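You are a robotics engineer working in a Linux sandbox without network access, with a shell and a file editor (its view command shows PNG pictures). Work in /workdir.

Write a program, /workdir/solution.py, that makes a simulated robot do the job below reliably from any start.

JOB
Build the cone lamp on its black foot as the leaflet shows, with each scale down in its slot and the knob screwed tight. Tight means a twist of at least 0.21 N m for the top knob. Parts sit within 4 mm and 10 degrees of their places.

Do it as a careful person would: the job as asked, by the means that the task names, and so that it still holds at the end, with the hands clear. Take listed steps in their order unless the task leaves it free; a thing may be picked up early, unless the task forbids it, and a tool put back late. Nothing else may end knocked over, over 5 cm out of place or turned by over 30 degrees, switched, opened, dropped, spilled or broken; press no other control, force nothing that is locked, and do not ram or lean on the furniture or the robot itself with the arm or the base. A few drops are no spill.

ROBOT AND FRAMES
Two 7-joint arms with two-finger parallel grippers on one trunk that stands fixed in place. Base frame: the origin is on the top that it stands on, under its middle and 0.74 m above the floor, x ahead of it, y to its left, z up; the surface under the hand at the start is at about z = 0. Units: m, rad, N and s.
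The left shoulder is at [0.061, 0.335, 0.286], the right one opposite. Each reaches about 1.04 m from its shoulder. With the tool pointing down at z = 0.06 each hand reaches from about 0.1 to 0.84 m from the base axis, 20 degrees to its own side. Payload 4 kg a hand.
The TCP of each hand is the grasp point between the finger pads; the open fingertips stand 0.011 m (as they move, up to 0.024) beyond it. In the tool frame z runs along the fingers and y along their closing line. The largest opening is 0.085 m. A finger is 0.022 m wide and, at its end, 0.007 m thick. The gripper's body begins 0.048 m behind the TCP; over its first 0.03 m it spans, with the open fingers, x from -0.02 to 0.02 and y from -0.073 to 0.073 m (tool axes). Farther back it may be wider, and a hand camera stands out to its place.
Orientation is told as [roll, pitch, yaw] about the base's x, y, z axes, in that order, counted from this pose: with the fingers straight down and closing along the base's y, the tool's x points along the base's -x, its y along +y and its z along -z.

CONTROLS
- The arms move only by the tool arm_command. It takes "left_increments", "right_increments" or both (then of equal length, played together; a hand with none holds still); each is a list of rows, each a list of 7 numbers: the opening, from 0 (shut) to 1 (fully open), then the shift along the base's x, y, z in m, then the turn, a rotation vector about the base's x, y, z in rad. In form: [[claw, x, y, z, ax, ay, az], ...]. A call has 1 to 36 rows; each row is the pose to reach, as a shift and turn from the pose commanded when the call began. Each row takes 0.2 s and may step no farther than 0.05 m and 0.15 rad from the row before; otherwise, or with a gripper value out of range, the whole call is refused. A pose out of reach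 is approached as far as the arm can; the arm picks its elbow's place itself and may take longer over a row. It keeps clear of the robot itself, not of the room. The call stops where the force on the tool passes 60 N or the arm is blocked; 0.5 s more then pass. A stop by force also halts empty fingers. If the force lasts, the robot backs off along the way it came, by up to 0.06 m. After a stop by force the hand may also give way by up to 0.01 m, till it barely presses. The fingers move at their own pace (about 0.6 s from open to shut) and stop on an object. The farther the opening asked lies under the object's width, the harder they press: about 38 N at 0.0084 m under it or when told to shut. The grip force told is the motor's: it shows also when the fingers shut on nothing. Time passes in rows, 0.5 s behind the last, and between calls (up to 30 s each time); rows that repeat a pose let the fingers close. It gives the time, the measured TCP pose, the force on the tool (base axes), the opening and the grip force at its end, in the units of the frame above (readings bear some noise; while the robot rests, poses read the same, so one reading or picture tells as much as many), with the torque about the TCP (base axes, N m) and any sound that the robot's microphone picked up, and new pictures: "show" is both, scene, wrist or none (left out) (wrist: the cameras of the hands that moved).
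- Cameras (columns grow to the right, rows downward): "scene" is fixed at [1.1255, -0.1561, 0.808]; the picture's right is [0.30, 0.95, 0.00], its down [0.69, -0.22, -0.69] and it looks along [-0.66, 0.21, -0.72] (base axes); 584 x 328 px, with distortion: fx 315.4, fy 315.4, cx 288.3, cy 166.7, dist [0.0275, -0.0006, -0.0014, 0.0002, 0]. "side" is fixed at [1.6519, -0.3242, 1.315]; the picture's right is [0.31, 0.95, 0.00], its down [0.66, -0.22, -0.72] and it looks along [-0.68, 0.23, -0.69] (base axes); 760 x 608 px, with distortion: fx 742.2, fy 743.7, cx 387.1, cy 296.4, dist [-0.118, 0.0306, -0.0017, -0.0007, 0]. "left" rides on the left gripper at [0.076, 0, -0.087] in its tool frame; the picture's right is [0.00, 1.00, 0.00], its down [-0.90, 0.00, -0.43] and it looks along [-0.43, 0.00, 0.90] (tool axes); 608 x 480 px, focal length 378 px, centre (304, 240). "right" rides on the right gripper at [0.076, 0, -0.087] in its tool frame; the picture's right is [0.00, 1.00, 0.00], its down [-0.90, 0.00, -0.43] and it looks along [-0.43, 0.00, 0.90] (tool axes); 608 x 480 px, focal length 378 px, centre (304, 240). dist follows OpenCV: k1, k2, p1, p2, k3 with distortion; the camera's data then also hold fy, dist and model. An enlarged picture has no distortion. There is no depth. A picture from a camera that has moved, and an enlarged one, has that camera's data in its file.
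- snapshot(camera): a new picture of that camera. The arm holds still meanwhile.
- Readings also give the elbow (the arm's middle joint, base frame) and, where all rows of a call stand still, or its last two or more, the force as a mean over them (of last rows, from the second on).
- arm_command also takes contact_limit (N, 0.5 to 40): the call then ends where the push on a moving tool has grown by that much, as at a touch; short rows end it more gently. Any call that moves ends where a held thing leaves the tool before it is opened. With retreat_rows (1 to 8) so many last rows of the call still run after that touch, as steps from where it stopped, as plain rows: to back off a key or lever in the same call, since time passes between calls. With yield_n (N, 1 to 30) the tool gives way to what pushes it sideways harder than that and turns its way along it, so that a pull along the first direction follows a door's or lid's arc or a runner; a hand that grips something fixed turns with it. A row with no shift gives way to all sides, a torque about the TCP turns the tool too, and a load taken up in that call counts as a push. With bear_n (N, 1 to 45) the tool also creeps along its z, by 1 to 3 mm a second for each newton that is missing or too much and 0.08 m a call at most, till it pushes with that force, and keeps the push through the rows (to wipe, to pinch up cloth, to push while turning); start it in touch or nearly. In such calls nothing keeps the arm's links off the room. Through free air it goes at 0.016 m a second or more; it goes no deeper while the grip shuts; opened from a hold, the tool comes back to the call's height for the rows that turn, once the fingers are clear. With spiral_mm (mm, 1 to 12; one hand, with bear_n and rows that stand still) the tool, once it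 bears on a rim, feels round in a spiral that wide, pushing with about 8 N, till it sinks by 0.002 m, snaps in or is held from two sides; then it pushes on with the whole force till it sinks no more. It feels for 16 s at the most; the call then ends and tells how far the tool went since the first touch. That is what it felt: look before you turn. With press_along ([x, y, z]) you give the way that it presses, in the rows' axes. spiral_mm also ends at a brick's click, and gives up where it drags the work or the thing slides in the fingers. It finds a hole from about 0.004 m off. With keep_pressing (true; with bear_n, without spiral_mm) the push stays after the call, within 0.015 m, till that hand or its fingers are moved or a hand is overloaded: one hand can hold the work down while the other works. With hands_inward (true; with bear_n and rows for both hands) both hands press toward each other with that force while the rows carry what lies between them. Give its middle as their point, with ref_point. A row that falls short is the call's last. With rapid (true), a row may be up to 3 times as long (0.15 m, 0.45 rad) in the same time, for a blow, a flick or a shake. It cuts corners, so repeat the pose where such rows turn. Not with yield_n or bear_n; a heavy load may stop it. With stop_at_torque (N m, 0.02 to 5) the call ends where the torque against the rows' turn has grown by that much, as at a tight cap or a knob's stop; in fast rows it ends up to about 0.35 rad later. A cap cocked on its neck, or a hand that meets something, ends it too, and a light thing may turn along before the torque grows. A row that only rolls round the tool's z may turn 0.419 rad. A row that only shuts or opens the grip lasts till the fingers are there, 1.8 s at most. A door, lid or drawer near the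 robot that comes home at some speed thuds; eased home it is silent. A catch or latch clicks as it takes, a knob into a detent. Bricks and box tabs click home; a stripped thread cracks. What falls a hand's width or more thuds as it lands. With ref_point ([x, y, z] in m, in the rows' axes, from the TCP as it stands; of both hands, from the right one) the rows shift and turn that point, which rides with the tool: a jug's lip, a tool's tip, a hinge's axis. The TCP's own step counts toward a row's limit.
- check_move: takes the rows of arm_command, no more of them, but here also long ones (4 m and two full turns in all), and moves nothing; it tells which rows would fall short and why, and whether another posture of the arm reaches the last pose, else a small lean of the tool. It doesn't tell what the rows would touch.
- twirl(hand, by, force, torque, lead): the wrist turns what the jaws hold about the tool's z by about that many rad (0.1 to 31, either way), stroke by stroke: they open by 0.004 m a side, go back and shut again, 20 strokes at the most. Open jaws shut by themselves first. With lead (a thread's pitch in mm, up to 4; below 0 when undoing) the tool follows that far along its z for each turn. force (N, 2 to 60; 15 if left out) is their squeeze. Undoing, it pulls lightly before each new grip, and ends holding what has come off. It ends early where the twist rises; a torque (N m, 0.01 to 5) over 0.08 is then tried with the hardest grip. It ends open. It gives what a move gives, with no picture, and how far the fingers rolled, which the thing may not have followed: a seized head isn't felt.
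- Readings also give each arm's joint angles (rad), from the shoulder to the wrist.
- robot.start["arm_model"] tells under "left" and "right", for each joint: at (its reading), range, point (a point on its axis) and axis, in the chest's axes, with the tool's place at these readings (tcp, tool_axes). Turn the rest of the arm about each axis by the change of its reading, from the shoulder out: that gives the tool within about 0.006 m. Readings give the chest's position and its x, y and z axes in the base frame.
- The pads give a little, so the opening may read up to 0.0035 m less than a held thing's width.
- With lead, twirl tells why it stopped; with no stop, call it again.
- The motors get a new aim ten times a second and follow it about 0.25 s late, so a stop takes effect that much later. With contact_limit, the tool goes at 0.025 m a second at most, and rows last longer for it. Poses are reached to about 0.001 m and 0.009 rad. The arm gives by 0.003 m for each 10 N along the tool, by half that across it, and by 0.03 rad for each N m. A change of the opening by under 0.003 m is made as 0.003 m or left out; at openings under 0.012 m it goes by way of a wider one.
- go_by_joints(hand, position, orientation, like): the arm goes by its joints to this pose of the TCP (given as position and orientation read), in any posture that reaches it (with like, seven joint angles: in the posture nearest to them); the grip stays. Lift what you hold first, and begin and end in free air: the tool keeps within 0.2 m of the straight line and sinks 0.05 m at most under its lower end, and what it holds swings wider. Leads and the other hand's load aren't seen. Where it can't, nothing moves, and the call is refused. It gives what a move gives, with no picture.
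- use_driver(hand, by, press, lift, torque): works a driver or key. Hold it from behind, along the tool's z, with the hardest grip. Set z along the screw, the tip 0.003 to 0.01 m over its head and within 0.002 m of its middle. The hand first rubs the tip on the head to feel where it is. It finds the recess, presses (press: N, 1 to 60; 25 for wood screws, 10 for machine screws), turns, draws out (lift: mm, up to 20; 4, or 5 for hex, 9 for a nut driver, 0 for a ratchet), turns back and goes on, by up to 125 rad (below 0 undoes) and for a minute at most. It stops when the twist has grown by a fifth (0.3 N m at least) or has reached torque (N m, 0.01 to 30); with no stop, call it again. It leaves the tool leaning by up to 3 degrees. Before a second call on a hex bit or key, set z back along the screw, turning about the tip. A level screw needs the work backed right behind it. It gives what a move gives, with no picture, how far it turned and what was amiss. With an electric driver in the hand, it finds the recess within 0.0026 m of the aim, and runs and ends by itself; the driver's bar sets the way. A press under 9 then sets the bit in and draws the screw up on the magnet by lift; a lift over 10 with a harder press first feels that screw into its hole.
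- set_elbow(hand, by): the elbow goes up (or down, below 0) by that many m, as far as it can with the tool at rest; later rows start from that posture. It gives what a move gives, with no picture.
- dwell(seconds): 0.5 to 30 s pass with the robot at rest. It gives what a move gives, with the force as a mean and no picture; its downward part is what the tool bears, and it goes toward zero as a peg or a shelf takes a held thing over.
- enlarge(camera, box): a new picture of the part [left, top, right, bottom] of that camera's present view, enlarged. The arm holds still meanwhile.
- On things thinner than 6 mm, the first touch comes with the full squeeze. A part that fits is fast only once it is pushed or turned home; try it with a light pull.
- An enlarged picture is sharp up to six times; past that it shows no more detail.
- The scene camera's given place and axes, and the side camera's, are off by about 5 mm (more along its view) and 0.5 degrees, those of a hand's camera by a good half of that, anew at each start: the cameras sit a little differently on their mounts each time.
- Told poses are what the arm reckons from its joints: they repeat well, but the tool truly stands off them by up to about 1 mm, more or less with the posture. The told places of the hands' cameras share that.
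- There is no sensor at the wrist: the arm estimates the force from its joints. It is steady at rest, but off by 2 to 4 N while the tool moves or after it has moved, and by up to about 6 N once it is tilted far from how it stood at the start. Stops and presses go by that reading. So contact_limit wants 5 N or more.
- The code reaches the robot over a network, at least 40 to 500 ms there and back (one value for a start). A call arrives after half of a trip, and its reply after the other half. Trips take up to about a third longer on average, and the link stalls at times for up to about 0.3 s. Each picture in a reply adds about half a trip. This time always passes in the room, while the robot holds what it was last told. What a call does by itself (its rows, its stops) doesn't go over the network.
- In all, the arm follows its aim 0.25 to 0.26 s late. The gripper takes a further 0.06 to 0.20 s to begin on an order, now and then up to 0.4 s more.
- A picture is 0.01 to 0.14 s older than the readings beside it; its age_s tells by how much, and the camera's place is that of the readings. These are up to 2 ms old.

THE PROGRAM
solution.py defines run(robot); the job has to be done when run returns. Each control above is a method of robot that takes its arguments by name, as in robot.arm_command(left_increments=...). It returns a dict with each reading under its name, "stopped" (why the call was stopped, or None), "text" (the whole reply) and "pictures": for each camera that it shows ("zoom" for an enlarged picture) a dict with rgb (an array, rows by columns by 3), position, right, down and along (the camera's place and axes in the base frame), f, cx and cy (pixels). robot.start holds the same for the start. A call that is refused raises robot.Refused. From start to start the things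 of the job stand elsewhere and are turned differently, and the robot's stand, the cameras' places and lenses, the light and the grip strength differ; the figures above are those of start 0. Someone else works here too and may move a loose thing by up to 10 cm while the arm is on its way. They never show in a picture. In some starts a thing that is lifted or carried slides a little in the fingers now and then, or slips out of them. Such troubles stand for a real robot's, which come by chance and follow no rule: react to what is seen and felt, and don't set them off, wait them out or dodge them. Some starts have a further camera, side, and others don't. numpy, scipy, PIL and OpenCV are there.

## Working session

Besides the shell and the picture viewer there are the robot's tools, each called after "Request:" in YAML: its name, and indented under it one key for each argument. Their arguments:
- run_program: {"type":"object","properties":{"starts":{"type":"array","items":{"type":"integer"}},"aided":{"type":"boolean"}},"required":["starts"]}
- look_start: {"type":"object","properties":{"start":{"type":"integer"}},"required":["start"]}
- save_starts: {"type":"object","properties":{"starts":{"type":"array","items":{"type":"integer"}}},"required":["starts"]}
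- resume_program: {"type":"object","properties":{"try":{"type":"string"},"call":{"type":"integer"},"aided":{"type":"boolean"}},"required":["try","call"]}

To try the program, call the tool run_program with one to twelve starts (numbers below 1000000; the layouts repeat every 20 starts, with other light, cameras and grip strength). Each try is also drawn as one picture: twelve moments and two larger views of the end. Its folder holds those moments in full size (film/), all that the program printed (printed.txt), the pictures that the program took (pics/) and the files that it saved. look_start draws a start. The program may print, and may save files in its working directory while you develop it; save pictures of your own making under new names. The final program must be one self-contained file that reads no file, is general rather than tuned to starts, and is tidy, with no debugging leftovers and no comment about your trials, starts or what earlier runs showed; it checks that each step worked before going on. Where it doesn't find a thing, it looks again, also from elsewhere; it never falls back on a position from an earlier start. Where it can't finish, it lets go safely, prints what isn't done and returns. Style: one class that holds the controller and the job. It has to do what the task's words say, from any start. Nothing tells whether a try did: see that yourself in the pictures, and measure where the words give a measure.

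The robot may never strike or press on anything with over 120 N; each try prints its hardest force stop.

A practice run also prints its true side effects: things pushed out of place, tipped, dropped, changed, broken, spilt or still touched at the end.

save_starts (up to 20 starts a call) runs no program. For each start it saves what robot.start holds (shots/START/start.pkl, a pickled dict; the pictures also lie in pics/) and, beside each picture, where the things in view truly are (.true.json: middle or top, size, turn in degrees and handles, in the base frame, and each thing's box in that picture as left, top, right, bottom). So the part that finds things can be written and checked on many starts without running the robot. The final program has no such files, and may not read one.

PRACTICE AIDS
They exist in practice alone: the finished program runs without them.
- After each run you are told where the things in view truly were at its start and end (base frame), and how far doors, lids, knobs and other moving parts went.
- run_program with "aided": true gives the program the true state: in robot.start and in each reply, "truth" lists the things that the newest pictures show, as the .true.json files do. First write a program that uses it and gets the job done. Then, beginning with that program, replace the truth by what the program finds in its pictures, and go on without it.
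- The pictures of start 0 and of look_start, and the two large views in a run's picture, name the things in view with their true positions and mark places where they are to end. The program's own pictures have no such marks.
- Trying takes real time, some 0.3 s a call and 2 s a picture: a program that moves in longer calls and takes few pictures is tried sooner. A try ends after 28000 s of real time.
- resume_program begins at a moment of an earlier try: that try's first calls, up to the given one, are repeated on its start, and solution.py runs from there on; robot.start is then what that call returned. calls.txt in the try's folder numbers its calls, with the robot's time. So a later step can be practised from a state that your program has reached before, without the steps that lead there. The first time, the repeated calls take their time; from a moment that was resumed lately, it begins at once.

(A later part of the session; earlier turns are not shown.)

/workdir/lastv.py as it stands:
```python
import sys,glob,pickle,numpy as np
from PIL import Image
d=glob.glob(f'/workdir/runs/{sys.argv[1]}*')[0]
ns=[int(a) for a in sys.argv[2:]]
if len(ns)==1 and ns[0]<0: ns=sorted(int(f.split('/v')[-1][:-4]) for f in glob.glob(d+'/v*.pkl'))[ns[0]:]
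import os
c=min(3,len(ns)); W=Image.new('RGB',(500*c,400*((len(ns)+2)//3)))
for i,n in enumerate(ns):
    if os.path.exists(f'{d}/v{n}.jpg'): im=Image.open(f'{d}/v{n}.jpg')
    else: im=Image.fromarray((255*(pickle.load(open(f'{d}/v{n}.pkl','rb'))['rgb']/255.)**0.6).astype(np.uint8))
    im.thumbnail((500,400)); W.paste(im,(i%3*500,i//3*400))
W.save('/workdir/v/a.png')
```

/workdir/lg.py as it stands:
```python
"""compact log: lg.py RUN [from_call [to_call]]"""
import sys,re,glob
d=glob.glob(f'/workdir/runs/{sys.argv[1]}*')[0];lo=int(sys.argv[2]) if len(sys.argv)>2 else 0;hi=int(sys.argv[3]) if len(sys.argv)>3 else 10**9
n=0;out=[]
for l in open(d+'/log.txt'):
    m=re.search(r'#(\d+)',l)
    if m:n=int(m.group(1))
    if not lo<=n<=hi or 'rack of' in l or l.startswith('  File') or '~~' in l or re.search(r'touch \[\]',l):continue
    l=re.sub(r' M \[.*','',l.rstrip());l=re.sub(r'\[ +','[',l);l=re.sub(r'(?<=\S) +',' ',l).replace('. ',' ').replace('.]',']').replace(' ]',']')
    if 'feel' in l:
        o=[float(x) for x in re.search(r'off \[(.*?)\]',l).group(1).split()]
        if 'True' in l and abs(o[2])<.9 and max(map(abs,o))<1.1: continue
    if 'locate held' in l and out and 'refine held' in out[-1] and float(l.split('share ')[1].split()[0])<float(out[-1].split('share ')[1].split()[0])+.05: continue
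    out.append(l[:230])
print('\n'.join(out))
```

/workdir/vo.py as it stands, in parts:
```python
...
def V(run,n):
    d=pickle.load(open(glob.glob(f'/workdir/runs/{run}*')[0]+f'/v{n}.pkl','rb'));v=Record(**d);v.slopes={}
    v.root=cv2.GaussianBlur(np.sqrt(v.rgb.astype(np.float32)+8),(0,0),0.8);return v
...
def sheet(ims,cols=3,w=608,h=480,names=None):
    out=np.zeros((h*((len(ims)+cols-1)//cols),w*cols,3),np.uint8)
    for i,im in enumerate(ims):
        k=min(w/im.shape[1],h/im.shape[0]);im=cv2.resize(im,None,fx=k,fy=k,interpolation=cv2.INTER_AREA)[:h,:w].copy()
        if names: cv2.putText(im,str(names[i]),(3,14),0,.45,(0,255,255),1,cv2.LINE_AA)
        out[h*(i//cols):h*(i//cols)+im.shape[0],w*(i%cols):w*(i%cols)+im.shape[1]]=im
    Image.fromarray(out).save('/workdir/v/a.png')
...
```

Request:
run_program:
  starts: [53,57,62,41,43,48,49,51,56,60,45,58]

```text
start 53: the program ran to its end; ended at 1209 s after 653 calls; force stops 0; side effects: none; picture: runs/034_start53/film.png
truly, at the start (base frame, m): light sleeve middle [0.635, 0.069, 0.052], turned -137.0 degrees; large lamp ring middle [0.651, -0.064, 0.029], turned 135.0 degrees; large veneer scale middle [0.743, -0.135, 0.069], turned 135.0 degrees; large veneer scale middle [0.673, -0.206, 0.069], turned 135.0 degrees; large veneer scale middle [0.602, -0.277, 0.069], turned 135.0 degrees; large veneer scale middle [0.791, -0.183, 0.069], turned -45.0 degrees; large veneer scale middle [0.72, -0.253, 0.069], turned -45.0 degrees; large veneer scale middle [0.65, -0.324, 0.069], turned -45.0 degrees; medium lamp ring middle [0.541, -0.173, 0.027], turned 135.0 degrees; medium veneer scale middle [0.28, 0.328, 0.078], turned 135.0 degrees; medium veneer scale middle [0.209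, 0.258, 0.078], turned 135.0 degrees; medium veneer scale middle [0.138, 0.187, 0.078], turned 135.0 degrees; medium veneer scale middle [0.335, 0.273, 0.078], turned -45.0 degrees; medium veneer scale middle [0.265, 0.202, 0.078], turned -45.0 degrees; medium veneer scale middle [0.194, 0.131, 0.078], turned -45.0 degrees; small lamp ring middle [0.409, 0.124, 0.014], turned 113.0 degrees
truly, at the end (base frame, m): light sleeve middle [0.439, -0.028, 0.071], turned -148.0 degrees; large lamp ring middle [0.439, -0.028, 0.134], turned -166.0 degrees; large veneer scale middle [0.377, -0.044, 0.092], turned -165.0 degrees; large veneer scale middle [0.483, -0.074, 0.092], turned -46.0 degrees; large veneer scale middle [0.456, 0.033, 0.092], turned 74.0 degrees; large veneer scale middle [0.394, 0.017, 0.092], turned 135.0 degrees; large veneer scale middle [0.422, -0.089, 0.092], turned -106.0 degrees; large veneer scale middle [0.501, -0.013, 0.092], turned 13.0 degrees; medium lamp ring middle [0.439, -0.028, 0.171], turned 76.0 degrees; medium veneer scale middle [0.381, -0.014, 0.141], turned 166.0 degrees; medium veneer scale middle [0.48, 0.014, 0.141], turned 46.0 degrees; medium veneer scale middle [0.398, -0.071, 0.141], turned -134.0 degrees; medium veneer scale middle [0.496, -0.043, 0.141], turned -15.0 degrees; medium veneer scale middle [0.422, 0.028, 0.141], turned 106.0 degrees; medium veneer scale middle [0.455, -0.085, 0.141], turned -74.0 degrees; small lamp ring middle [0.439, -0.028, 0.194], turned 75.0 degrees
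The lamp is built and the knob is tight.

start 57: the program ran to its end; ended at 1217 s after 634 calls; force stops 0; side effects: none; picture: runs/034_start57/film.png
truly, at the start (base frame, m): light sleeve middle [0.54, 0.013, 0.052], turned 175.0 degrees; large lamp ring middle [0.651, -0.064, 0.029], turned 135.0 degrees; large veneer scale middle [0.743, -0.135, 0.069], turned 135.0 degrees; large veneer scale middle [0.673, -0.206, 0.069], turned 135.0 degrees; large veneer scale middle [0.602, -0.277, 0.069], turned 135.0 degrees; large veneer scale middle [0.791, -0.183, 0.069], turned -45.0 degrees; large veneer scale middle [0.72, -0.253, 0.069], turned -45.0 degrees; large veneer scale middle [0.65, -0.324, 0.069], turned -45.0 degrees; medium lamp ring middle [0.572, -0.165, 0.027], turned -56.0 degrees; medium veneer scale middle [0.28, 0.328, 0.078], turned 135.0 degrees; medium veneer scale middle [0.209, 0.258, 0.078], turned 135.0 degrees; medium veneer scale middle [0.138, 0.187, 0.078], turned 135.0 degrees; medium veneer scale middle [0.335, 0.273, 0.078], turned -45.0 degrees; medium veneer scale middle [0.265, 0.202, 0.078], turned -45.0 degrees; medium veneer scale middle [0.194, 0.131, 0.078], turned -45.0 degrees; small lamp ring middle [0.329, 0.053, 0.014], turned 64.0 degrees
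truly, at the end (base frame, m): light sleeve middle [0.436, -0.029, 0.071], turned 179.0 degrees; large lamp ring middle [0.437, -0.029, 0.134], turned -167.0 degrees; large veneer scale middle [0.375, -0.044, 0.092], turned -167.0 degrees; large veneer scale middle [0.456, 0.032, 0.092], turned 73.0 degrees; large veneer scale middle [0.499, -0.015, 0.092], turned 13.0 degrees; large veneer scale middle [0.394, 0.017, 0.092], turned 132.0 degrees; large veneer scale middle [0.418, -0.09, 0.092], turned -108.0 degrees; large veneer scale middle [0.481, -0.075, 0.092], turned -46.0 degrees; medium lamp ring middle [0.437, -0.029, 0.171], turned -107.0 degrees; medium veneer scale middle [0.38, -0.012, 0.141], turned 163.0 degrees; medium veneer scale middle [0.394, -0.07, 0.141], turned -137.0 degrees; medium veneer scale middle [0.45, -0.087, 0.141], turned -77.0 degrees; medium veneer scale middle [0.494, -0.046, 0.141], turned -17.0 degrees; medium veneer scale middle [0.48, 0.012, 0.141], turned 44.0 degrees; medium veneer scale middle [0.423, 0.028, 0.141], turned 104.0 degrees; small lamp ring middle [0.437, -0.029, 0.194], turned 135.0 degrees
Trying again: the small ring doesn't show in the fingers.
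The lamp is built and the knob is tight.

start 62: the program ran to its end; ended at 1090 s after 597 calls; force stops 0; side effects: none; picture: runs/034_start62/film.png
truly, at the start (base frame, m): light sleeve middle [0.541, 0.059, 0.052], turned 26.0 degrees; large lamp ring middle [0.651, -0.064, 0.029], turned 135.0 degrees; large veneer scale middle [0.743, -0.135, 0.069], turned 135.0 degrees; large veneer scale middle [0.673, -0.206, 0.069], turned 135.0 degrees; large veneer scale middle [0.602, -0.277, 0.069], turned 135.0 degrees; large veneer scale middle [0.791, -0.183, 0.069], turned -45.0 degrees; large veneer scale middle [0.72, -0.254, 0.069], turned -45.0 degrees; large veneer scale middle [0.65, -0.324, 0.069], turned -45.0 degrees; medium lamp ring middle [0.52, -0.18, 0.027], turned 50.0 degrees; medium veneer scale middle [0.28, 0.328, 0.078], turned 135.0 degrees; medium veneer scale middle [0.209, 0.258, 0.078], turned 135.0 degrees; medium veneer scale middle [0.138, 0.187, 0.078], turned 135.0 degrees; medium veneer scale middle [0.335, 0.273, 0.078], turned -45.0 degrees; medium veneer scale middle [0.265, 0.202, 0.078], turned -45.0 degrees; medium veneer scale middle [0.194, 0.131, 0.078], turned -45.0 degrees; small lamp ring middle [0.537, 0.158, 0.014], turned 51.0 degrees
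truly, at the end (base frame, m): light sleeve middle [0.439, -0.029, 0.071], turned 26.0 degrees; large lamp ring middle [0.439, -0.028, 0.134], turned -164.0 degrees; large veneer scale middle [0.378, -0.045, 0.092], turned -164.0 degrees; large veneer scale middle [0.455, 0.033, 0.092], turned 75.0 degrees; large veneer scale middle [0.5, -0.011, 0.092], turned 16.0 degrees; large veneer scale middle [0.393, 0.016, 0.092], turned 136.0 degrees; large veneer scale middle [0.484, -0.073, 0.092], turned -45.0 degrees; large veneer scale middle [0.423, -0.09, 0.092], turned -104.0 degrees; medium lamp ring middle [0.439, -0.028, 0.171], turned 15.0 degrees; medium veneer scale middle [0.382, -0.012, 0.141], turned 164.0 degrees; medium veneer scale middle [0.454, -0.085, 0.141], turned -75.0 degrees; medium veneer scale middle [0.397, -0.07, 0.141], turned -135.0 degrees; medium veneer scale middle [0.496, -0.043, 0.141], turned -15.0 degrees; medium veneer scale middle [0.48, 0.014, 0.141], turned 46.0 degrees; medium veneer scale middle [0.423, 0.029, 0.141], turned 105.0 degrees; small lamp ring middle [0.439, -0.028, 0.194], turned 134.0 degrees
The lamp is built and the knob is tight.

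start 41: the program ran to its end; ended at 1140 s after 590 calls; force stops 0; side effects: none; picture: runs/034_start41/film.png
truly, at the start (base frame, m): light sleeve middle [0.688, 0.098, 0.016], turned -45.0 degrees; large lamp ring middle [0.651, -0.064, 0.029], turned 135.0 degrees; large veneer scale middle [0.743, -0.135, 0.069], turned 135.0 degrees; large veneer scale middle [0.673, -0.206, 0.069], turned 135.0 degrees; large veneer scale middle [0.602, -0.277, 0.069], turned 135.0 degrees; large veneer scale middle [0.791, -0.183, 0.069], turned -45.0 degrees; large veneer scale middle [0.72, -0.253, 0.069], turned -45.0 degrees; large veneer scale middle [0.65, -0.324, 0.069], turned -45.0 degrees; medium lamp ring middle [0.53, -0.202, 0.027], turned -100.0 degrees; medium veneer scale middle [0.28, 0.328, 0.078], turned 135.0 degrees; medium veneer scale middle [0.209, 0.258, 0.078], turned 135.0 degrees; medium veneer scale middle [0.138, 0.187, 0.078], turned 135.0 degrees; medium veneer scale middle [0.335, 0.273, 0.078], turned -45.0 degrees; medium veneer scale middle [0.265, 0.202, 0.078], turned -45.0 degrees; medium veneer scale middle [0.194, 0.131, 0.078], turned -45.0 degrees; small lamp ring middle [0.588, 0.096, 0.014], turned 151.0 degrees
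truly, at the end (base frame, m): light sleeve middle [0.439, -0.028, 0.071], turned -61.0 degrees; large lamp ring middle [0.438, -0.028, 0.134], turned -166.0 degrees; large veneer scale middle [0.377, -0.044, 0.092], turned -166.0 degrees; large veneer scale middle [0.501, -0.014, 0.092], turned 14.0 degrees; large veneer scale middle [0.482, -0.075, 0.092], turned -47.0 degrees; large veneer scale middle [0.394, 0.018, 0.092], turned 134.0 degrees; large veneer scale middle [0.42, -0.089, 0.092], turned -109.0 degrees; large veneer scale middle [0.456, 0.033, 0.092], turned 75.0 degrees; medium lamp ring middle [0.439, -0.028, 0.171], turned -165.0 degrees; medium veneer scale middle [0.382, -0.013, 0.141], turned 164.0 degrees; medium veneer scale middle [0.397, -0.071, 0.141], turned -133.0 degrees; medium veneer scale middle [0.481, 0.013, 0.141], turned 44.0 degrees; medium veneer scale middle [0.454, -0.086, 0.141], turned -76.0 degrees; medium veneer scale middle [0.424, 0.029, 0.141], turned 104.0 degrees; medium veneer scale middle [0.496, -0.044, 0.141], turned -16.0 degrees; small lamp ring middle [0.439, -0.028, 0.194], turned -167.0 degrees
The lamp is built and the knob is tight.

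start 43: the program ran to its end; ended at 1123 s after 604 calls; force stops 0; side effects: none; picture: runs/034_start43/film.png
truly, at the start (base frame, m): light sleeve middle [0.536, 0.074, 0.052], turned -169.0 degrees; large lamp ring middle [0.651, -0.064, 0.029], turned 135.0 degrees; large veneer scale middle [0.743, -0.135, 0.069], turned 135.0 degrees; large veneer scale middle [0.673, -0.206, 0.069], turned 135.0 degrees; large veneer scale middle [0.602, -0.277, 0.069], turned 135.0 degrees; large veneer scale middle [0.791, -0.183, 0.069], turned -45.0 degrees; large veneer scale middle [0.72, -0.253, 0.069], turned -45.0 degrees; large veneer scale middle [0.65, -0.324, 0.069], turned -45.0 degrees; medium lamp ring middle [0.509, -0.182, 0.027], turned 145.0 degrees; medium veneer scale middle [0.28, 0.328, 0.078], turned 135.0 degrees; medium veneer scale middle [0.209, 0.258, 0.078], turned 135.0 degrees; medium veneer scale middle [0.138, 0.187, 0.078], turned 135.0 degrees; medium veneer scale middle [0.335, 0.273, 0.078], turned -45.0 degrees; medium veneer scale middle [0.265, 0.202, 0.078], turned -45.0 degrees; medium veneer scale middle [0.194, 0.131, 0.078], turned -45.0 degrees; small lamp ring middle [0.621, 0.106, 0.011], turned -155.0 degrees
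truly, at the end (base frame, m): light sleeve middle [0.438, -0.028, 0.071], turned -172.0 degrees; large lamp ring middle [0.439, -0.028, 0.134], turned -166.0 degrees; large veneer scale middle [0.377, -0.044, 0.092], turned -166.0 degrees; large veneer scale middle [0.456, 0.033, 0.092], turned 75.0 degrees; large veneer scale middle [0.483, -0.074, 0.092], turned -46.0 degrees; large veneer scale middle [0.394, 0.017, 0.092], turned 135.0 degrees; large veneer scale middle [0.5, -0.012, 0.092], turned 14.0 degrees; large veneer scale middle [0.421, -0.089, 0.092], turned -107.0 degrees; medium lamp ring middle [0.438, -0.028, 0.171], turned 75.0 degrees; medium veneer scale middle [0.454, -0.086, 0.141], turned -75.0 degrees; medium veneer scale middle [0.496, -0.044, 0.141], turned -15.0 degrees; medium veneer scale middle [0.48, 0.013, 0.141], turned 44.0 degrees; medium veneer scale middle [0.382, -0.012, 0.141], turned 164.0 degrees; medium veneer scale middle [0.423, 0.029, 0.141], turned 105.0 degrees; medium veneer scale middle [0.397, -0.07, 0.141], turned -135.0 degrees; small lamp ring middle [0.438, -0.028, 0.194], turned -106.0 degrees
The lamp is built and the knob is tight.

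start 48: the program ran to its end; ended at 1250 s after 599 calls; force stops 0; side effects: none; picture: runs/034_start48/film.png
truly, at the start (base frame, m): light sleeve middle [0.507, 0.039, 0.052], turned -45.0 degrees; large lamp ring middle [0.651, -0.064, 0.029], turned 135.0 degrees; large veneer scale middle [0.743, -0.135, 0.069], turned 135.0 degrees; large veneer scale middle [0.673, -0.206, 0.069], turned 135.0 degrees; large veneer scale middle [0.602, -0.277, 0.069], turned 135.0 degrees; large veneer scale middle [0.791, -0.183, 0.069], turned -45.0 degrees; large veneer scale middle [0.72, -0.253, 0.069], turned -45.0 degrees; large veneer scale middle [0.65, -0.324, 0.069], turned -45.0 degrees; medium lamp ring middle [0.511, -0.213, 0.027], turned -160.0 degrees; medium veneer scale middle [0.28, 0.328, 0.078], turned 135.0 degrees; medium veneer scale middle [0.209, 0.258, 0.078], turned 135.0 degrees; medium veneer scale middle [0.138, 0.187, 0.078], turned 135.0 degrees; medium veneer scale middle [0.335, 0.273, 0.078], turned -45.0 degrees; medium veneer scale middle [0.265, 0.202, 0.078], turned -45.0 degrees; medium veneer scale middle [0.194, 0.131, 0.078], turned -45.0 degrees; small lamp ring middle [0.627, 0.1, 0.011], turned 98.0 degrees
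truly, at the end (base frame, m): light sleeve middle [0.438, -0.029, 0.071], turned -47.0 degrees; large lamp ring middle [0.439, -0.028, 0.134], turned -165.0 degrees; large veneer scale middle [0.377, -0.045, 0.092], turned -164.0 degrees; large veneer scale middle [0.5, -0.012, 0.092], turned 15.0 degrees; large veneer scale middle [0.455, 0.033, 0.092], turned 76.0 degrees; large veneer scale middle [0.394, 0.017, 0.092], turned 135.0 degrees; large veneer scale middle [0.484, -0.073, 0.092], turned -43.0 degrees; large veneer scale middle [0.422, -0.09, 0.092], turned -105.0 degrees; medium lamp ring middle [0.438, -0.029, 0.171], turned 135.0 degrees; medium veneer scale middle [0.454, -0.086, 0.141], turned -74.0 degrees; medium veneer scale middle [0.496, -0.044, 0.141], turned -15.0 degrees; medium veneer scale middle [0.48, 0.013, 0.141], turned 45.0 degrees; medium veneer scale middle [0.381, -0.014, 0.141], turned 165.0 degrees; medium veneer scale middle [0.423, 0.028, 0.141], turned 106.0 degrees; medium veneer scale middle [0.397, -0.07, 0.141], turned -136.0 degrees; small lamp ring middle [0.439, -0.029, 0.194], turned 135.0 degrees
The lamp is built and the knob is tight.

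start 49: the program ran to its end; ended at 1178 s after 631 calls; force stops 0; side effects: none; picture: runs/034_start49/film.png
truly, at the start (base frame, m): light sleeve middle [0.468, 0.113, 0.052], turned 123.0 degrees; large lamp ring middle [0.653, -0.095, 0.029], turned -133.0 degrees; large veneer scale middle [0.743, -0.135, 0.069], turned 135.0 degrees; large veneer scale middle [0.673, -0.206, 0.069], turned 135.0 degrees; large veneer scale middle [0.602, -0.277, 0.069], turned 135.0 degrees; large veneer scale middle [0.791, -0.183, 0.069], turned -45.0 degrees; large veneer scale middle [0.72, -0.254, 0.069], turned -45.0 degrees; large veneer scale middle [0.65, -0.324, 0.069], turned -45.0 degrees; medium lamp ring middle [0.499, -0.18, 0.027], turned -86.0 degrees; medium veneer scale middle [0.28, 0.328, 0.078], turned 135.0 degrees; medium veneer scale middle [0.209, 0.258, 0.078], turned 135.0 degrees; medium veneer scale middle [0.138, 0.187, 0.078], turned 135.0 degrees; medium veneer scale middle [0.335, 0.273, 0.078], turned -45.0 degrees; medium veneer scale middle [0.265, 0.202, 0.078], turned -45.0 degrees; medium veneer scale middle [0.194, 0.131, 0.078], turned -45.0 degrees; small lamp ring middle [0.548, 0.069, 0.014], turned 135.0 degrees
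truly, at the end (base frame, m): light sleeve middle [0.439, -0.029, 0.071], turned 131.0 degrees; large lamp ring middle [0.439, -0.028, 0.134], turned -166.0 degrees; large veneer scale middle [0.377, -0.044, 0.092], turned -165.0 degrees; large veneer scale middle [0.501, -0.013, 0.092], turned 14.0 degrees; large veneer scale middle [0.456, 0.033, 0.092], turned 74.0 degrees; large veneer scale middle [0.394, 0.017, 0.092], turned 135.0 degrees; large veneer scale middle [0.422, -0.09, 0.092], turned -105.0 degrees; large veneer scale middle [0.483, -0.074, 0.092], turned -46.0 degrees; medium lamp ring middle [0.438, -0.029, 0.171], turned -165.0 degrees; medium veneer scale middle [0.454, -0.086, 0.141], turned -75.0 degrees; medium veneer scale middle [0.495, -0.044, 0.141], turned -15.0 degrees; medium veneer scale middle [0.48, 0.013, 0.141], turned 45.0 degrees; medium veneer scale middle [0.381, -0.014, 0.141], turned 165.0 degrees; medium veneer scale middle [0.423, 0.028, 0.141], turned 105.0 degrees; medium veneer scale middle [0.397, -0.071, 0.141], turned -135.0 degrees; small lamp ring middle [0.439, -0.029, 0.194], turned 134.0 degrees
The lamp is built and the knob is tight.

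start 51: the program ran to its end; ended at 1121 s after 602 calls; force stops 0; side effects: none; picture: runs/034_start51/film.png
truly, at the start (base frame, m): light sleeve middle [0.564, -0.01, 0.052], turned -106.0 degrees; large lamp ring middle [0.651, -0.064, 0.029], turned 135.0 degrees; large veneer scale middle [0.743, -0.135, 0.069], turned 135.0 degrees; large veneer scale middle [0.673, -0.206, 0.069], turned 135.0 degrees; large veneer scale middle [0.602, -0.277, 0.069], turned 135.0 degrees; large veneer scale middle [0.791, -0.183, 0.069], turned -45.0 degrees; large veneer scale middle [0.72, -0.253, 0.069], turned -45.0 degrees; large veneer scale middle [0.65, -0.324, 0.069], turned -45.0 degrees; medium lamp ring middle [0.516, -0.216, 0.027], turned 140.0 degrees; medium veneer scale middle [0.28, 0.328, 0.078], turned 135.0 degrees; medium veneer scale middle [0.209, 0.258, 0.078], turned 135.0 degrees; medium veneer scale middle [0.138, 0.187, 0.078], turned 135.0 degrees; medium veneer scale middle [0.335, 0.273, 0.078], turned -45.0 degrees; medium veneer scale middle [0.265, 0.202, 0.078], turned -45.0 degrees; medium veneer scale middle [0.194, 0.131, 0.078], turned -45.0 degrees; small lamp ring middle [0.6, 0.07, 0.014], turned -171.0 degrees
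truly, at the end (base frame, m): light sleeve middle [0.439, -0.028, 0.071], turned -104.0 degrees; large lamp ring middle [0.439, -0.028, 0.134], turned -165.0 degrees; large veneer scale middle [0.377, -0.045, 0.092], turned -165.0 degrees; large veneer scale middle [0.5, -0.012, 0.092], turned 15.0 degrees; large veneer scale middle [0.484, -0.073, 0.092], turned -45.0 degrees; large veneer scale middle [0.394, 0.017, 0.092], turned 135.0 degrees; large veneer scale middle [0.423, -0.09, 0.092], turned -104.0 degrees; large veneer scale middle [0.456, 0.033, 0.092], turned 74.0 degrees; medium lamp ring middle [0.438, -0.029, 0.171], turned 75.0 degrees; medium veneer scale middle [0.496, -0.044, 0.141], turned -15.0 degrees; medium veneer scale middle [0.397, -0.07, 0.141], turned -135.0 degrees; medium veneer scale middle [0.453, -0.086, 0.141], turned -76.0 degrees; medium veneer scale middle [0.382, -0.013, 0.141], turned 165.0 degrees; medium veneer scale middle [0.424, 0.029, 0.141], turned 103.0 degrees; medium veneer scale middle [0.48, 0.014, 0.141], turned 47.0 degrees; small lamp ring middle [0.439, -0.029, 0.194], turned -105.0 degrees
The lamp is built and the knob is tight.

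start 56: the program ran to its end; ended at 1227 s after 642 calls; force stops 0; side effects: none; picture: runs/034_start56/film.png
truly, at the start (base frame, m): light sleeve middle [0.559, -0.015, 0.052], turned 114.0 degrees; large lamp ring middle [0.716, 0.002, 0.028], turned -39.0 degrees; large veneer scale middle [0.743, -0.135, 0.069], turned 135.0 degrees; large veneer scale middle [0.673, -0.206, 0.069], turned 135.0 degrees; large veneer scale middle [0.602, -0.277, 0.069], turned 135.0 degrees; large veneer scale middle [0.791, -0.183, 0.069], turned -45.0 degrees; large veneer scale middle [0.72, -0.253, 0.069], turned -45.0 degrees; large veneer scale middle [0.65, -0.324, 0.069], turned -45.0 degrees; medium lamp ring middle [0.553, -0.187, 0.027], turned 170.0 degrees; medium veneer scale middle [0.28, 0.328, 0.078], turned 135.0 degrees; medium veneer scale middle [0.209, 0.258, 0.078], turned 135.0 degrees; medium veneer scale middle [0.138, 0.187, 0.078], turned 135.0 degrees; medium veneer scale middle [0.335, 0.273, 0.078], turned -45.0 degrees; medium veneer scale middle [0.265, 0.202, 0.078], turned -45.0 degrees; medium veneer scale middle [0.194, 0.131, 0.078], turned -45.0 degrees; small lamp ring middle [0.516, 0.177, 0.014], turned -68.0 degrees
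truly, at the end (base frame, m): light sleeve middle [0.439, -0.028, 0.071], turned 116.0 degrees; large lamp ring middle [0.439, -0.028, 0.134], turned -105.0 degrees; large veneer scale middle [0.377, -0.045, 0.092], turned -165.0 degrees; large veneer scale middle [0.5, -0.012, 0.092], turned 15.0 degrees; large veneer scale middle [0.455, 0.033, 0.092], turned 75.0 degrees; large veneer scale middle [0.394, 0.017, 0.092], turned 135.0 degrees; large veneer scale middle [0.423, -0.09, 0.092], turned -105.0 degrees; large veneer scale middle [0.484, -0.073, 0.092], turned -45.0 degrees; medium lamp ring middle [0.439, -0.028, 0.171], turned 135.0 degrees; medium veneer scale middle [0.382, -0.013, 0.141], turned 165.0 degrees; medium veneer scale middle [0.48, 0.013, 0.141], turned 45.0 degrees; medium veneer scale middle [0.423, 0.029, 0.141], turned 105.0 degrees; medium veneer scale middle [0.496, -0.044, 0.141], turned -15.0 degrees; medium veneer scale middle [0.397, -0.07, 0.141], turned -135.0 degrees; medium veneer scale middle [0.454, -0.085, 0.141], turned -75.0 degrees; small lamp ring middle [0.439, -0.028, 0.194], turned 13.0 degrees
Trying again: the small ring slipped out of the fingers.
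Trying again: the small ring slipped out of the fingers.
The lamp is built and the knob is tight.

start 60: the program ran to its end; ended at 1427 s after 646 calls; force stops 0; side effects: none; picture: runs/034_start60/film.png
truly, at the start (base frame, m): light sleeve middle [0.453, 0.088, 0.052], turned -139.0 degrees; large lamp ring middle [0.622, -0.077, 0.029], turned 141.0 degrees; large veneer scale middle [0.743, -0.135, 0.069], turned 135.0 degrees; large veneer scale middle [0.673, -0.206, 0.069], turned 135.0 degrees; large veneer scale middle [0.602, -0.277, 0.069], turned 135.0 degrees; large veneer scale middle [0.791, -0.183, 0.069], turned -45.0 degrees; large veneer scale middle [0.72, -0.253, 0.069], turned -45.0 degrees; large veneer scale middle [0.65, -0.324, 0.069], turned -45.0 degrees; medium lamp ring middle [0.482, -0.194, 0.027], turned -125.0 degrees; medium veneer scale middle [0.28, 0.328, 0.078], turned 135.0 degrees; medium veneer scale middle [0.209, 0.258, 0.078], turned 135.0 degrees; medium veneer scale middle [0.138, 0.187, 0.078], turned 135.0 degrees; medium veneer scale middle [0.335, 0.273, 0.078], turned -45.0 degrees; medium veneer scale middle [0.265, 0.202, 0.078], turned -45.0 degrees; medium veneer scale middle [0.194, 0.131, 0.078], turned -45.0 degrees; small lamp ring middle [0.545, 0.146, 0.014], turned -18.0 degrees
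truly, at the end (base frame, m): light sleeve middle [0.439, -0.028, 0.071], turned -128.0 degrees; large lamp ring middle [0.439, -0.028, 0.134], turned 136.0 degrees; large veneer scale middle [0.378, -0.046, 0.092], turned -163.0 degrees; large veneer scale middle [0.485, -0.072, 0.092], turned -44.0 degrees; large veneer scale middle [0.5, -0.01, 0.092], turned 16.0 degrees; large veneer scale middle [0.393, 0.016, 0.092], turned 136.0 degrees; large veneer scale middle [0.424, -0.09, 0.092], turned -104.0 degrees; large veneer scale middle [0.454, 0.033, 0.092], turned 76.0 degrees; medium lamp ring middle [0.439, -0.028, 0.171], turned -46.0 degrees; medium veneer scale middle [0.453, -0.086, 0.141], turned -76.0 degrees; medium veneer scale middle [0.481, 0.012, 0.141], turned 44.0 degrees; medium veneer scale middle [0.424, 0.029, 0.141], turned 104.0 degrees; medium veneer scale middle [0.382, -0.012, 0.141], turned 164.0 degrees; medium veneer scale middle [0.396, -0.069, 0.141], turned -136.0 degrees; medium veneer scale middle [0.495, -0.045, 0.141], turned -17.0 degrees; small lamp ring middle [0.439, -0.028, 0.194], turned 15.0 degrees
Trying again: the knob slipped out of the fingers.
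The lamp is built and the knob is tight.

start 45: the program ran to its end; ended at 1269 s after 644 calls; force stops 0; side effects: none; picture: runs/034_start45/film.png
truly, at the start (base frame, m): light sleeve middle [0.704, 0.086, 0.017], turned -47.0 degrees; large lamp ring middle [0.618, -0.028, 0.029], turned 42.0 degrees; large veneer scale middle [0.743, -0.135, 0.069], turned 135.0 degrees; large veneer scale middle [0.673, -0.206, 0.069], turned 135.0 degrees; large veneer scale middle [0.602, -0.277, 0.069], turned 135.0 degrees; large veneer scale middle [0.791, -0.183, 0.069], turned -45.0 degrees; large veneer scale middle [0.72, -0.253, 0.069], turned -45.0 degrees; large veneer scale middle [0.65, -0.324, 0.069], turned -45.0 degrees; medium lamp ring middle [0.522, -0.204, 0.027], turned 171.0 degrees; medium veneer scale middle [0.28, 0.328, 0.078], turned 135.0 degrees; medium veneer scale middle [0.209, 0.258, 0.078], turned 135.0 degrees; medium veneer scale middle [0.138, 0.187, 0.078], turned 135.0 degrees; medium veneer scale middle [0.335, 0.273, 0.078], turned -45.0 degrees; medium veneer scale middle [0.265, 0.202, 0.078], turned -45.0 degrees; medium veneer scale middle [0.194, 0.131, 0.078], turned -45.0 degrees; small lamp ring middle [0.489, 0.079, 0.014], turned -110.0 degrees
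truly, at the end (base frame, m): light sleeve middle [0.438, -0.028, 0.071], turned -27.0 degrees; large lamp ring middle [0.439, -0.028, 0.134], turned 76.0 degrees; large veneer scale middle [0.378, -0.046, 0.092], turned -164.0 degrees; large veneer scale middle [0.485, -0.072, 0.092], turned -43.0 degrees; large veneer scale middle [0.454, 0.034, 0.092], turned 77.0 degrees; large veneer scale middle [0.393, 0.016, 0.092], turned 136.0 degrees; large veneer scale middle [0.5, -0.01, 0.092], turned 17.0 degrees; large veneer scale middle [0.424, -0.09, 0.092], turned -104.0 degrees; medium lamp ring middle [0.439, -0.028, 0.171], turned 135.0 degrees; medium veneer scale middle [0.453, -0.085, 0.141], turned -77.0 degrees; medium veneer scale middle [0.496, -0.043, 0.141], turned -14.0 degrees; medium veneer scale middle [0.48, 0.014, 0.141], turned 46.0 degrees; medium veneer scale middle [0.382, -0.012, 0.141], turned 164.0 degrees; medium veneer scale middle [0.424, 0.029, 0.141], turned 105.0 degrees; medium veneer scale middle [0.396, -0.069, 0.141], turned -135.0 degrees; small lamp ring middle [0.439, -0.028, 0.194], turned -165.0 degrees
The lamp is built and the knob is tight.

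start 58: the program ran to its end; ended at 1318 s after 603 calls; force stops 0; side effects: none; picture: runs/034_start58/film.png
truly, at the start (base frame, m): light sleeve middle [0.683, 0.103, 0.017], turned -52.0 degrees; large lamp ring middle [0.668, -0.078, 0.029], turned -42.0 degrees; large veneer scale middle [0.743, -0.135, 0.069], turned 135.0 degrees; large veneer scale middle [0.673, -0.206, 0.069], turned 135.0 degrees; large veneer scale middle [0.602, -0.277, 0.069], turned 135.0 degrees; large veneer scale middle [0.791, -0.183, 0.069], turned -45.0 degrees; large veneer scale middle [0.72, -0.253, 0.069], turned -45.0 degrees; large veneer scale middle [0.65, -0.324, 0.069], turned -45.0 degrees; medium lamp ring middle [0.559, -0.172, 0.027], turned 157.0 degrees; medium veneer scale middle [0.28, 0.328, 0.078], turned 135.0 degrees; medium veneer scale middle [0.209, 0.258, 0.078], turned 135.0 degrees; medium veneer scale middle [0.138, 0.187, 0.078], turned 135.0 degrees; medium veneer scale middle [0.335, 0.273, 0.078], turned -45.0 degrees; medium veneer scale middle [0.265, 0.202, 0.078], turned -45.0 degrees; medium veneer scale middle [0.194, 0.131, 0.078], turned -45.0 degrees; small lamp ring middle [0.469, 0.105, 0.014], turned -71.0 degrees
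truly, at the end (base frame, m): light sleeve middle [0.438, -0.029, 0.071], turned -17.0 degrees; large lamp ring middle [0.439, -0.028, 0.134], turned 14.0 degrees; large veneer scale middle [0.377, -0.043, 0.092], turned -166.0 degrees; large veneer scale middle [0.501, -0.013, 0.092], turned 14.0 degrees; large veneer scale middle [0.456, 0.033, 0.092], turned 74.0 degrees; large veneer scale middle [0.394, 0.017, 0.092], turned 134.0 degrees; large veneer scale middle [0.42, -0.089, 0.092], turned -107.0 degrees; large veneer scale middle [0.483, -0.074, 0.092], turned -46.0 degrees; medium lamp ring middle [0.439, -0.029, 0.171], turned -165.0 degrees; medium veneer scale middle [0.382, -0.013, 0.141], turned 165.0 degrees; medium veneer scale middle [0.454, -0.086, 0.141], turned -75.0 degrees; medium veneer scale middle [0.397, -0.071, 0.141], turned -134.0 degrees; medium veneer scale middle [0.496, -0.045, 0.141], turned -16.0 degrees; medium veneer scale middle [0.424, 0.029, 0.141], turned 104.0 degrees; medium veneer scale middle [0.481, 0.013, 0.141], turned 44.0 degrees; small lamp ring middle [0.439, -0.029, 0.194], turned -47.0 degrees
The lamp is built and the knob is tight.
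```

```bash
cd /workdir; for s in 57 56 60; do echo == $s; grep -n -B9 -A12 "SAY Trying" runs/034_start$s/log.txt | cut -c1-190 | grep -v "refine small ring\|locate small ring.*\[ *-\?0\. "; done; cat shots/*/pics/*.true.json | grep -o '"name": "[^"]*"' | sort | uniq -c; ls runs/034_start60/film | head -20
```

```text
== 57
38-   plan small ring at [329.1  33.5  13.3] yaw 60.7 lean 1.7: left cost 8.6 tool lean 37 lift [ 15.1 -26.6  51.6] posture [ 0.1  1.4 -3.1]
39-    locate small ring v18 [-0.7  0.2 -2.3 -1.   1.1  0.3] share 0.94 n 149
42-    feel #80 True off [-0.5 -0.1 -0.6] F [ 0.3 -4.9 -1.5] M [ 5.5  1.  -3.5]
43-    grip True w 56.0 f 33.8 F [-0.4 -4.7 -1.4]
44-    feel #82 True off [-0.2  0.6 -0.2] F [-0.8 -3.9 -3.2] M [ 6.3  0.7 -5.1]
45-    refine held v19 [ 0.1  0.2  0.  -0.1  0.1  0. ] share 0.13 n 188
46-    locate held v19 [ -2.3  -0.7   2.7   0.3 -33.1  -0.3] share 0.24 n 188
47:  SAY Trying again: the small ring doesn't show in the fingers.
48-stow  #89 t=174 cpu=22
49-    refine held v20 [ 0.1  0.2 -0.  -0.1  0.1  0. ] share 0.12 n 188
50-    locate held v20 [ -2.5  -0.7   2.8   0.3 -32.7  -0.3] share 0.24 n 188
51-lay_down  #91 t=175 cpu=22
52-      #93 arm_command stopped in row 5 (left hand): touch []
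53-    feel #93 False off [ 0.4  0.3 49.7] F [-1.6  0.1 -1.7] M [-0.8 -2.1  0.9]
54-    feel #94 True off [0.5 0.5 0.2] F [-1.7  0.1 -1.6] M [-0.7 -2.2  0.9]
55-    feel #96 True off [ 0.3  0.5 -0.1] F [ 0.2 -0.8 -2.5] M [-3.6  0.  -1. ]
56-clear_round_foot  #97 t=183 cpu=22
57-   plan medium ring at [ 572.4 -164.7   10.1] yaw 4.4 lean 0.8: right cost 0.1 tool lean 24 lift [ 0.  0. 45.] posture [ 0.5  1.  -2.1]
58-   plan small ring at [524.3 114.3  30.1] yaw -165.1 lean 0.3: left cost 0.1 tool lean 0 lift [ 0.  0. 45.] posture [ 0.   0.8 -0.7]
59-   plan knob at [609.4  83.2   8.2] yaw 20.1 lean 5.5: left cost 0.1 tool lean 5 lift [ 0.  0. 45.] posture [-0.   1.2  2.4]
== 56
296-   plan small ring at [515.6 176.    9.4] yaw 51.7 lean 2.0: left cost 0.0 tool lean 2 lift [ 0.  0. 45.] posture [-0.1  0.7 -0.1]
297-   plan small ring at [515.6 176.    9.4] yaw 51.7 lean 2.0: left cost 0.0 tool lean 2 lift [ 0.  0. 45.] posture [-0.1  0.7 -0.1]
301-    feel #453 True off [ 0.2  0.5 -0.4] F [-2.   0.9  2.5] M [-1.2 -3.4  2.3]
302-    grip True w 56.2 f 36.1 F [-2.1  1.   2.7]
303-    feel #455 True off [0.7 0.4 0. ] F [-2.4  0.9 -0.2] M [-1.3 -4.5 -0.9]
304-      #457 arm_command stopped in row 7 (left hand): the held thing left the tool; the commanded pose is now the measured one ['heard: thud']
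305:  SAY Trying again: the small ring slipped out of the fingers.
306-thread small ring #457 t=764 cpu=25
307-   plan small ring at [515.8 175.9   9.6] yaw 51.9 lean 0.0: left cost 0.0 tool lean 0 lift [ 0.  0. 45.] posture [-0.   0.7 -0.2]
308-   plan small ring at [515.8 175.9   9.6] yaw 51.9 lean 0.0: left cost 0.0 tool lean 0 lift [ 0.  0. 45.] posture [-0.   0.7 -0.2]
309-    locate small ring v71 [-2.  -4.2  6.9  0.1  2.4  4.8] share 0.10 n 204
310-search small ring #460 t=768 cpu=26
311-    detect small ring v72 [516.6 195.    5.7] yaw 39.5 lean 14.0 share 0.86 n 204
312-   plan small ring at [516.6 195.    5.7] yaw 39.5 lean 14.0: left cost 0.0 tool lean 14 lift [ 0.  0. 45.] posture [-0.3  0.9 -0.7]
313-    locate small ring v73 [-0.1 -0.4  3.  -0.2  1.9 -0. ] share 0.97 n 204
316-    feel #469 True off [-0.3 -0.  -0.4] F [-1.4  1.2  1.6] M [-1.3 -2.5  0.8]
317-    grip True w 56.2 f 36.6 F [-1.4  1.2  1.7]
318-    feel #471 True off [-0.5  0.3  0.3] F [-1.5  0.8  0.1] M [-1.1 -1.6  1.3]
319-      #473 arm_command stopped in row 7 (left hand): the held thing left the tool; the commanded pose is now the measured one ['heard: thud']
320:  SAY Trying again: the small ring slipped out of the fingers.
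321-thread small ring #473 t=790 cpu=27
322-   plan small ring at [517.3 195.1   8.7] yaw 39.5 lean 15.9: left cost 0.0 tool lean 16 lift [ 0.  0. 45.] posture [-0.3  0.9  0.4]
323-   plan small ring at [517.3 195.1   8.7] yaw 39.5 lean 15.9: left cost 0.0 tool lean 16 lift [ 0.  0. 45.] posture [-0.3  0.9  0.4]
324-    locate small ring v74 [ 3.1  0.1 -6.1  1.9  1.  -0.9] share 0.05 n 204
325-search small ring #477 t=796 cpu=27
326-    detect small ring v75 [485.5 266.7   0.1] yaw 4.3 lean 1.8 share 0.83 n 204
327-   plan small ring at [485.5 266.7   0.1] yaw 4.3 lean 1.8: left cost 0.0 tool lean 2 lift [ 0.  0. 45.] posture [-0.1  0.5 -0.2]
328-    locate small ring v76 [ 0.5  0.3  0.2  1.6  0.6 -0.1] share 0.91 n 204
331-      #485 arm_command stopped in row 12 (left hand): touch []
332-    feel #485 False off [ 0.1 -0.3  3.5] F [-2.   1.2  1.2] M [-0.9 -5.   2.1]
== 60
391-    refine small scale v89 [-0.2 -0.1 -0.4 -0.  -0.9  0.6] share 0.72 n 124
392-set_knob  #579 t=1126 cpu=30
393-   plan knob at [566.9  41.9  10. ] yaw -45.0 lean 0.1: left cost 0.1 tool lean 0 lift [ 0.  0. 45.] posture [-0.   0.9 -0.9]
394-   plan knob at [566.9  41.9  10. ] yaw -45.0 lean 0.1: left cost 0.1 tool lean 0 lift [ 0.  0. 45.] posture [-0.   0.9 -0.9]
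395-    locate knob v90 [-0.8  1.3  0.  -0.3  0.2  0.3] share 0.73 n 125
396-    feel #587 True off [ 0.4 -0.3 -0. ] F [-0.7 -0.6  0.3] M [ 0.6 -1.4  1.2]
397-    grip True w 31.2 f 20.0 F [-1.  -0.4  0.5]
398-    feel #589 True off [ 0.8 -0.3  0.1] F [-0.2 -0.5  0.3] M [ 0.4 -0.6  0.5]
399-      #591 arm_command stopped in row 6 (left hand): the held thing left the tool; the commanded pose is now the measured one ['heard: thud']
400:  SAY Trying again: the knob slipped out of the fingers.
401-set_knob  #591 t=1154 cpu=31
402-   plan knob at [567.3  43.4  10. ] yaw -44.7 lean 0.4: left cost 0.1 tool lean 0 lift [ 0.  0. 45.] posture [-0.   0.9 -0.9]
403-   plan knob at [567.3  43.4  10. ] yaw -44.7 lean 0.4: left cost 0.1 tool lean 0 lift [ 0.  0. 45.] posture [-0.   0.9 -0.9]
404-    locate knob v91 [-7.3  5.2 -0.1 -0.   0.  -1.2] share 0.73 n 124
405-   plan knob at [565.8  52.3   9.9] yaw -45.9 lean 0.4: left cost 0.1 tool lean 0 lift [ 0.  0. 45.] posture [-0.   0.9 -0.9]
406-    locate knob v92 [ 0.4 -0.1 -0.  -0.  -0.1  0.4] share 0.73 n 125
407-    feel #598 True off [ 0.3 -0.3  0.2] F [ 0. -1.  1.] M [2.1 0.1 0.4]
408-    grip True w 31.2 f 19.5 F [ 0.6 -1.   0.7]
409-    feel #600 True off [0. 0. 1.] F [-0.3 -0.9 -0.6] M [ 1.5 -1.  -0.7]
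410-    locate small ring v93 [-0.1 -0.5  0.1  0.  -0.   0. ] share 0.62 n 145
411-    refine held v94 [-0.4  0.2  0.2  0.9  0.3  0.1] share 0.75 n 130
412-    locate held v94 [-0.4  0.2  0.3  1.   0.3  0.1] share 0.75 n 130
     80 "name": "large lamp ring"
    480 "name": "large veneer scale"
     80 "name": "light sleeve"
     80 "name": "medium lamp ring"
    480 "name": "medium veneer scale"
     80 "name": "small lamp ring"
00_0s.png
01_44s.png
02_92s.png
03_140s.png
04_222s.png
05_309s.png
06_474s.png
07_650s.png
08_806s.png
09_943s.png
10_1166s.png
11_1427s.png
```

```bash
cd /workdir && python - <<'E'
from vo import *
ims=[]
for r,n in (('032_start37',16),('033_start37',17)):
    v=V(r,n); ims.append(np.ascontiguousarray(np.rot90(v.rgb[:,370:])))
sheet(ims,1,1200,595)
E
```

```text
(no output)
```

View /workdir/v/a.png

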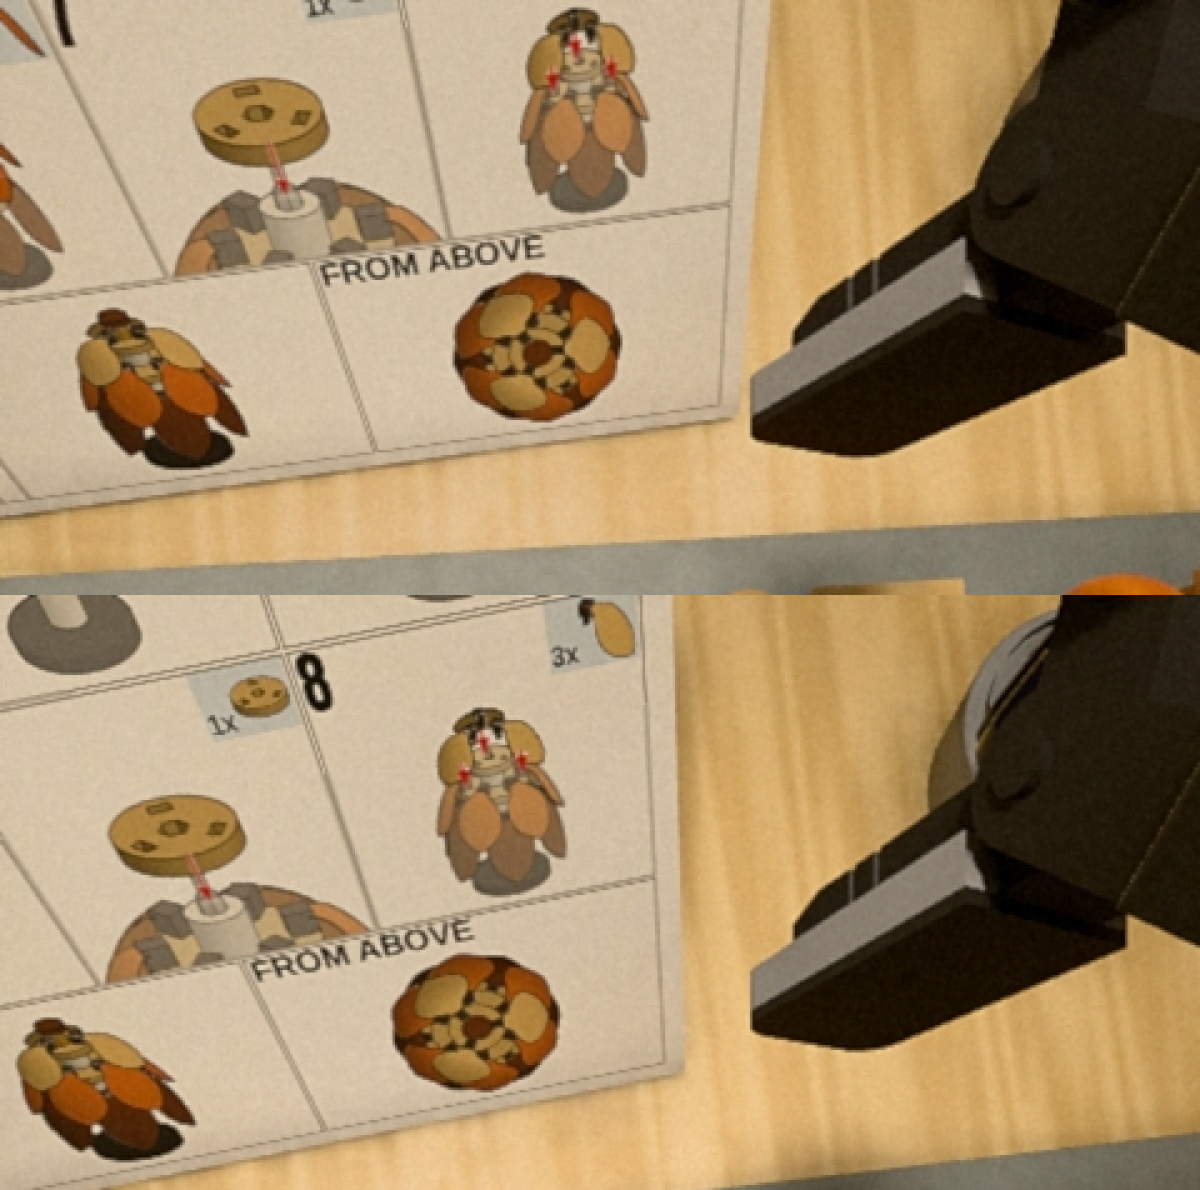

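```bash
cd /workdir && python lg.py 034_start57 55 90 | grep -v "refine small ring" | cut -c1-170; python lastv.py 034_start57 16 17 18 19
```

```text
clear_round_foot #61 t=97 cpu=11
   plan medium ring at [572.4 -164.7 10.1] yaw 4.4 lean 0.8: right cost 0.1 tool lean 24 lift [0 0 45] posture [0.5 1 -2.1]
   plan small ring at [329.2 53.5 10.9] yaw 64.7 lean 1.5: left cost 94.1 tool lean 20 lift [-27.3 -69.9 12] posture [0.4 0.8 -2.5]
set_aside small ring #61 t=97 cpu=12
   plan small ring at [329.2 53.5 10.9] yaw 64.7 lean 1.5: left cost 72.2 tool lean 49 lift [23.1 -32.2 45] posture [0.1 1.7 -3]
drag small ring #61 t=97 cpu=13
    locate small ring v16 [0.1 -0.9 0.4 -1.5 -0.4 -0.2] share 0.89 n 110
    locate small ring v16 [-0 0 -0 0 0 0.1] share 0.87 n 111
    feel #67 False off [0.5 -0.9 5.3] F [-1.1 -1.8 0.6]
search small ring #69 t=128 cpu=20
    detect small ring v17 [329.1 33.5 13.3] yaw 60.7 lean 1.7 share 0.92 n 146
   plan small ring at [329.1 33.5 13.3] yaw 60.7 lean 1.7: left cost 92.2 tool lean 22 lift [-22.9 -71.4 12] posture [0.4 0.9 -2.6]
set_aside small ring #73 t=135 cpu=21
   plan small ring at [329.1 33.5 13.3] yaw 60.7 lean 1.7: left cost 8.6 tool lean 37 lift [15.1 -26.6 51.6] posture [0.1 1.4 -3.1]
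   plan small ring at [329.1 33.5 13.3] yaw 60.7 lean 1.7: left cost 8.6 tool lean 37 lift [15.1 -26.6 51.6] posture [0.1 1.4 -3.1]
    locate small ring v18 [-0.7 0.2 -2.3 -1 1.1 0.3] share 0.94 n 149
    locate small ring v18 [-0 -0 0 -0 0 0] share 0.94 n 149
    grip True w 56.0 f 33.8 F [-0.4 -4.7 -1.4]
    refine held v19 [0.1 0.2 0 -0.1 0.1 0] share 0.13 n 188
    locate held v19 [-2.3 -0.7 2.7 0.3 -33.1 -0.3] share 0.24 n 188
  SAY Trying again: the small ring doesn't show in the fingers.
stow #89 t=174 cpu=22
    refine held v20 [0.1 0.2 -0 -0.1 0.1 0] share 0.12 n 188
    locate held v20 [-2.5 -0.7 2.8 0.3 -32.7 -0.3] share 0.24 n 188
```

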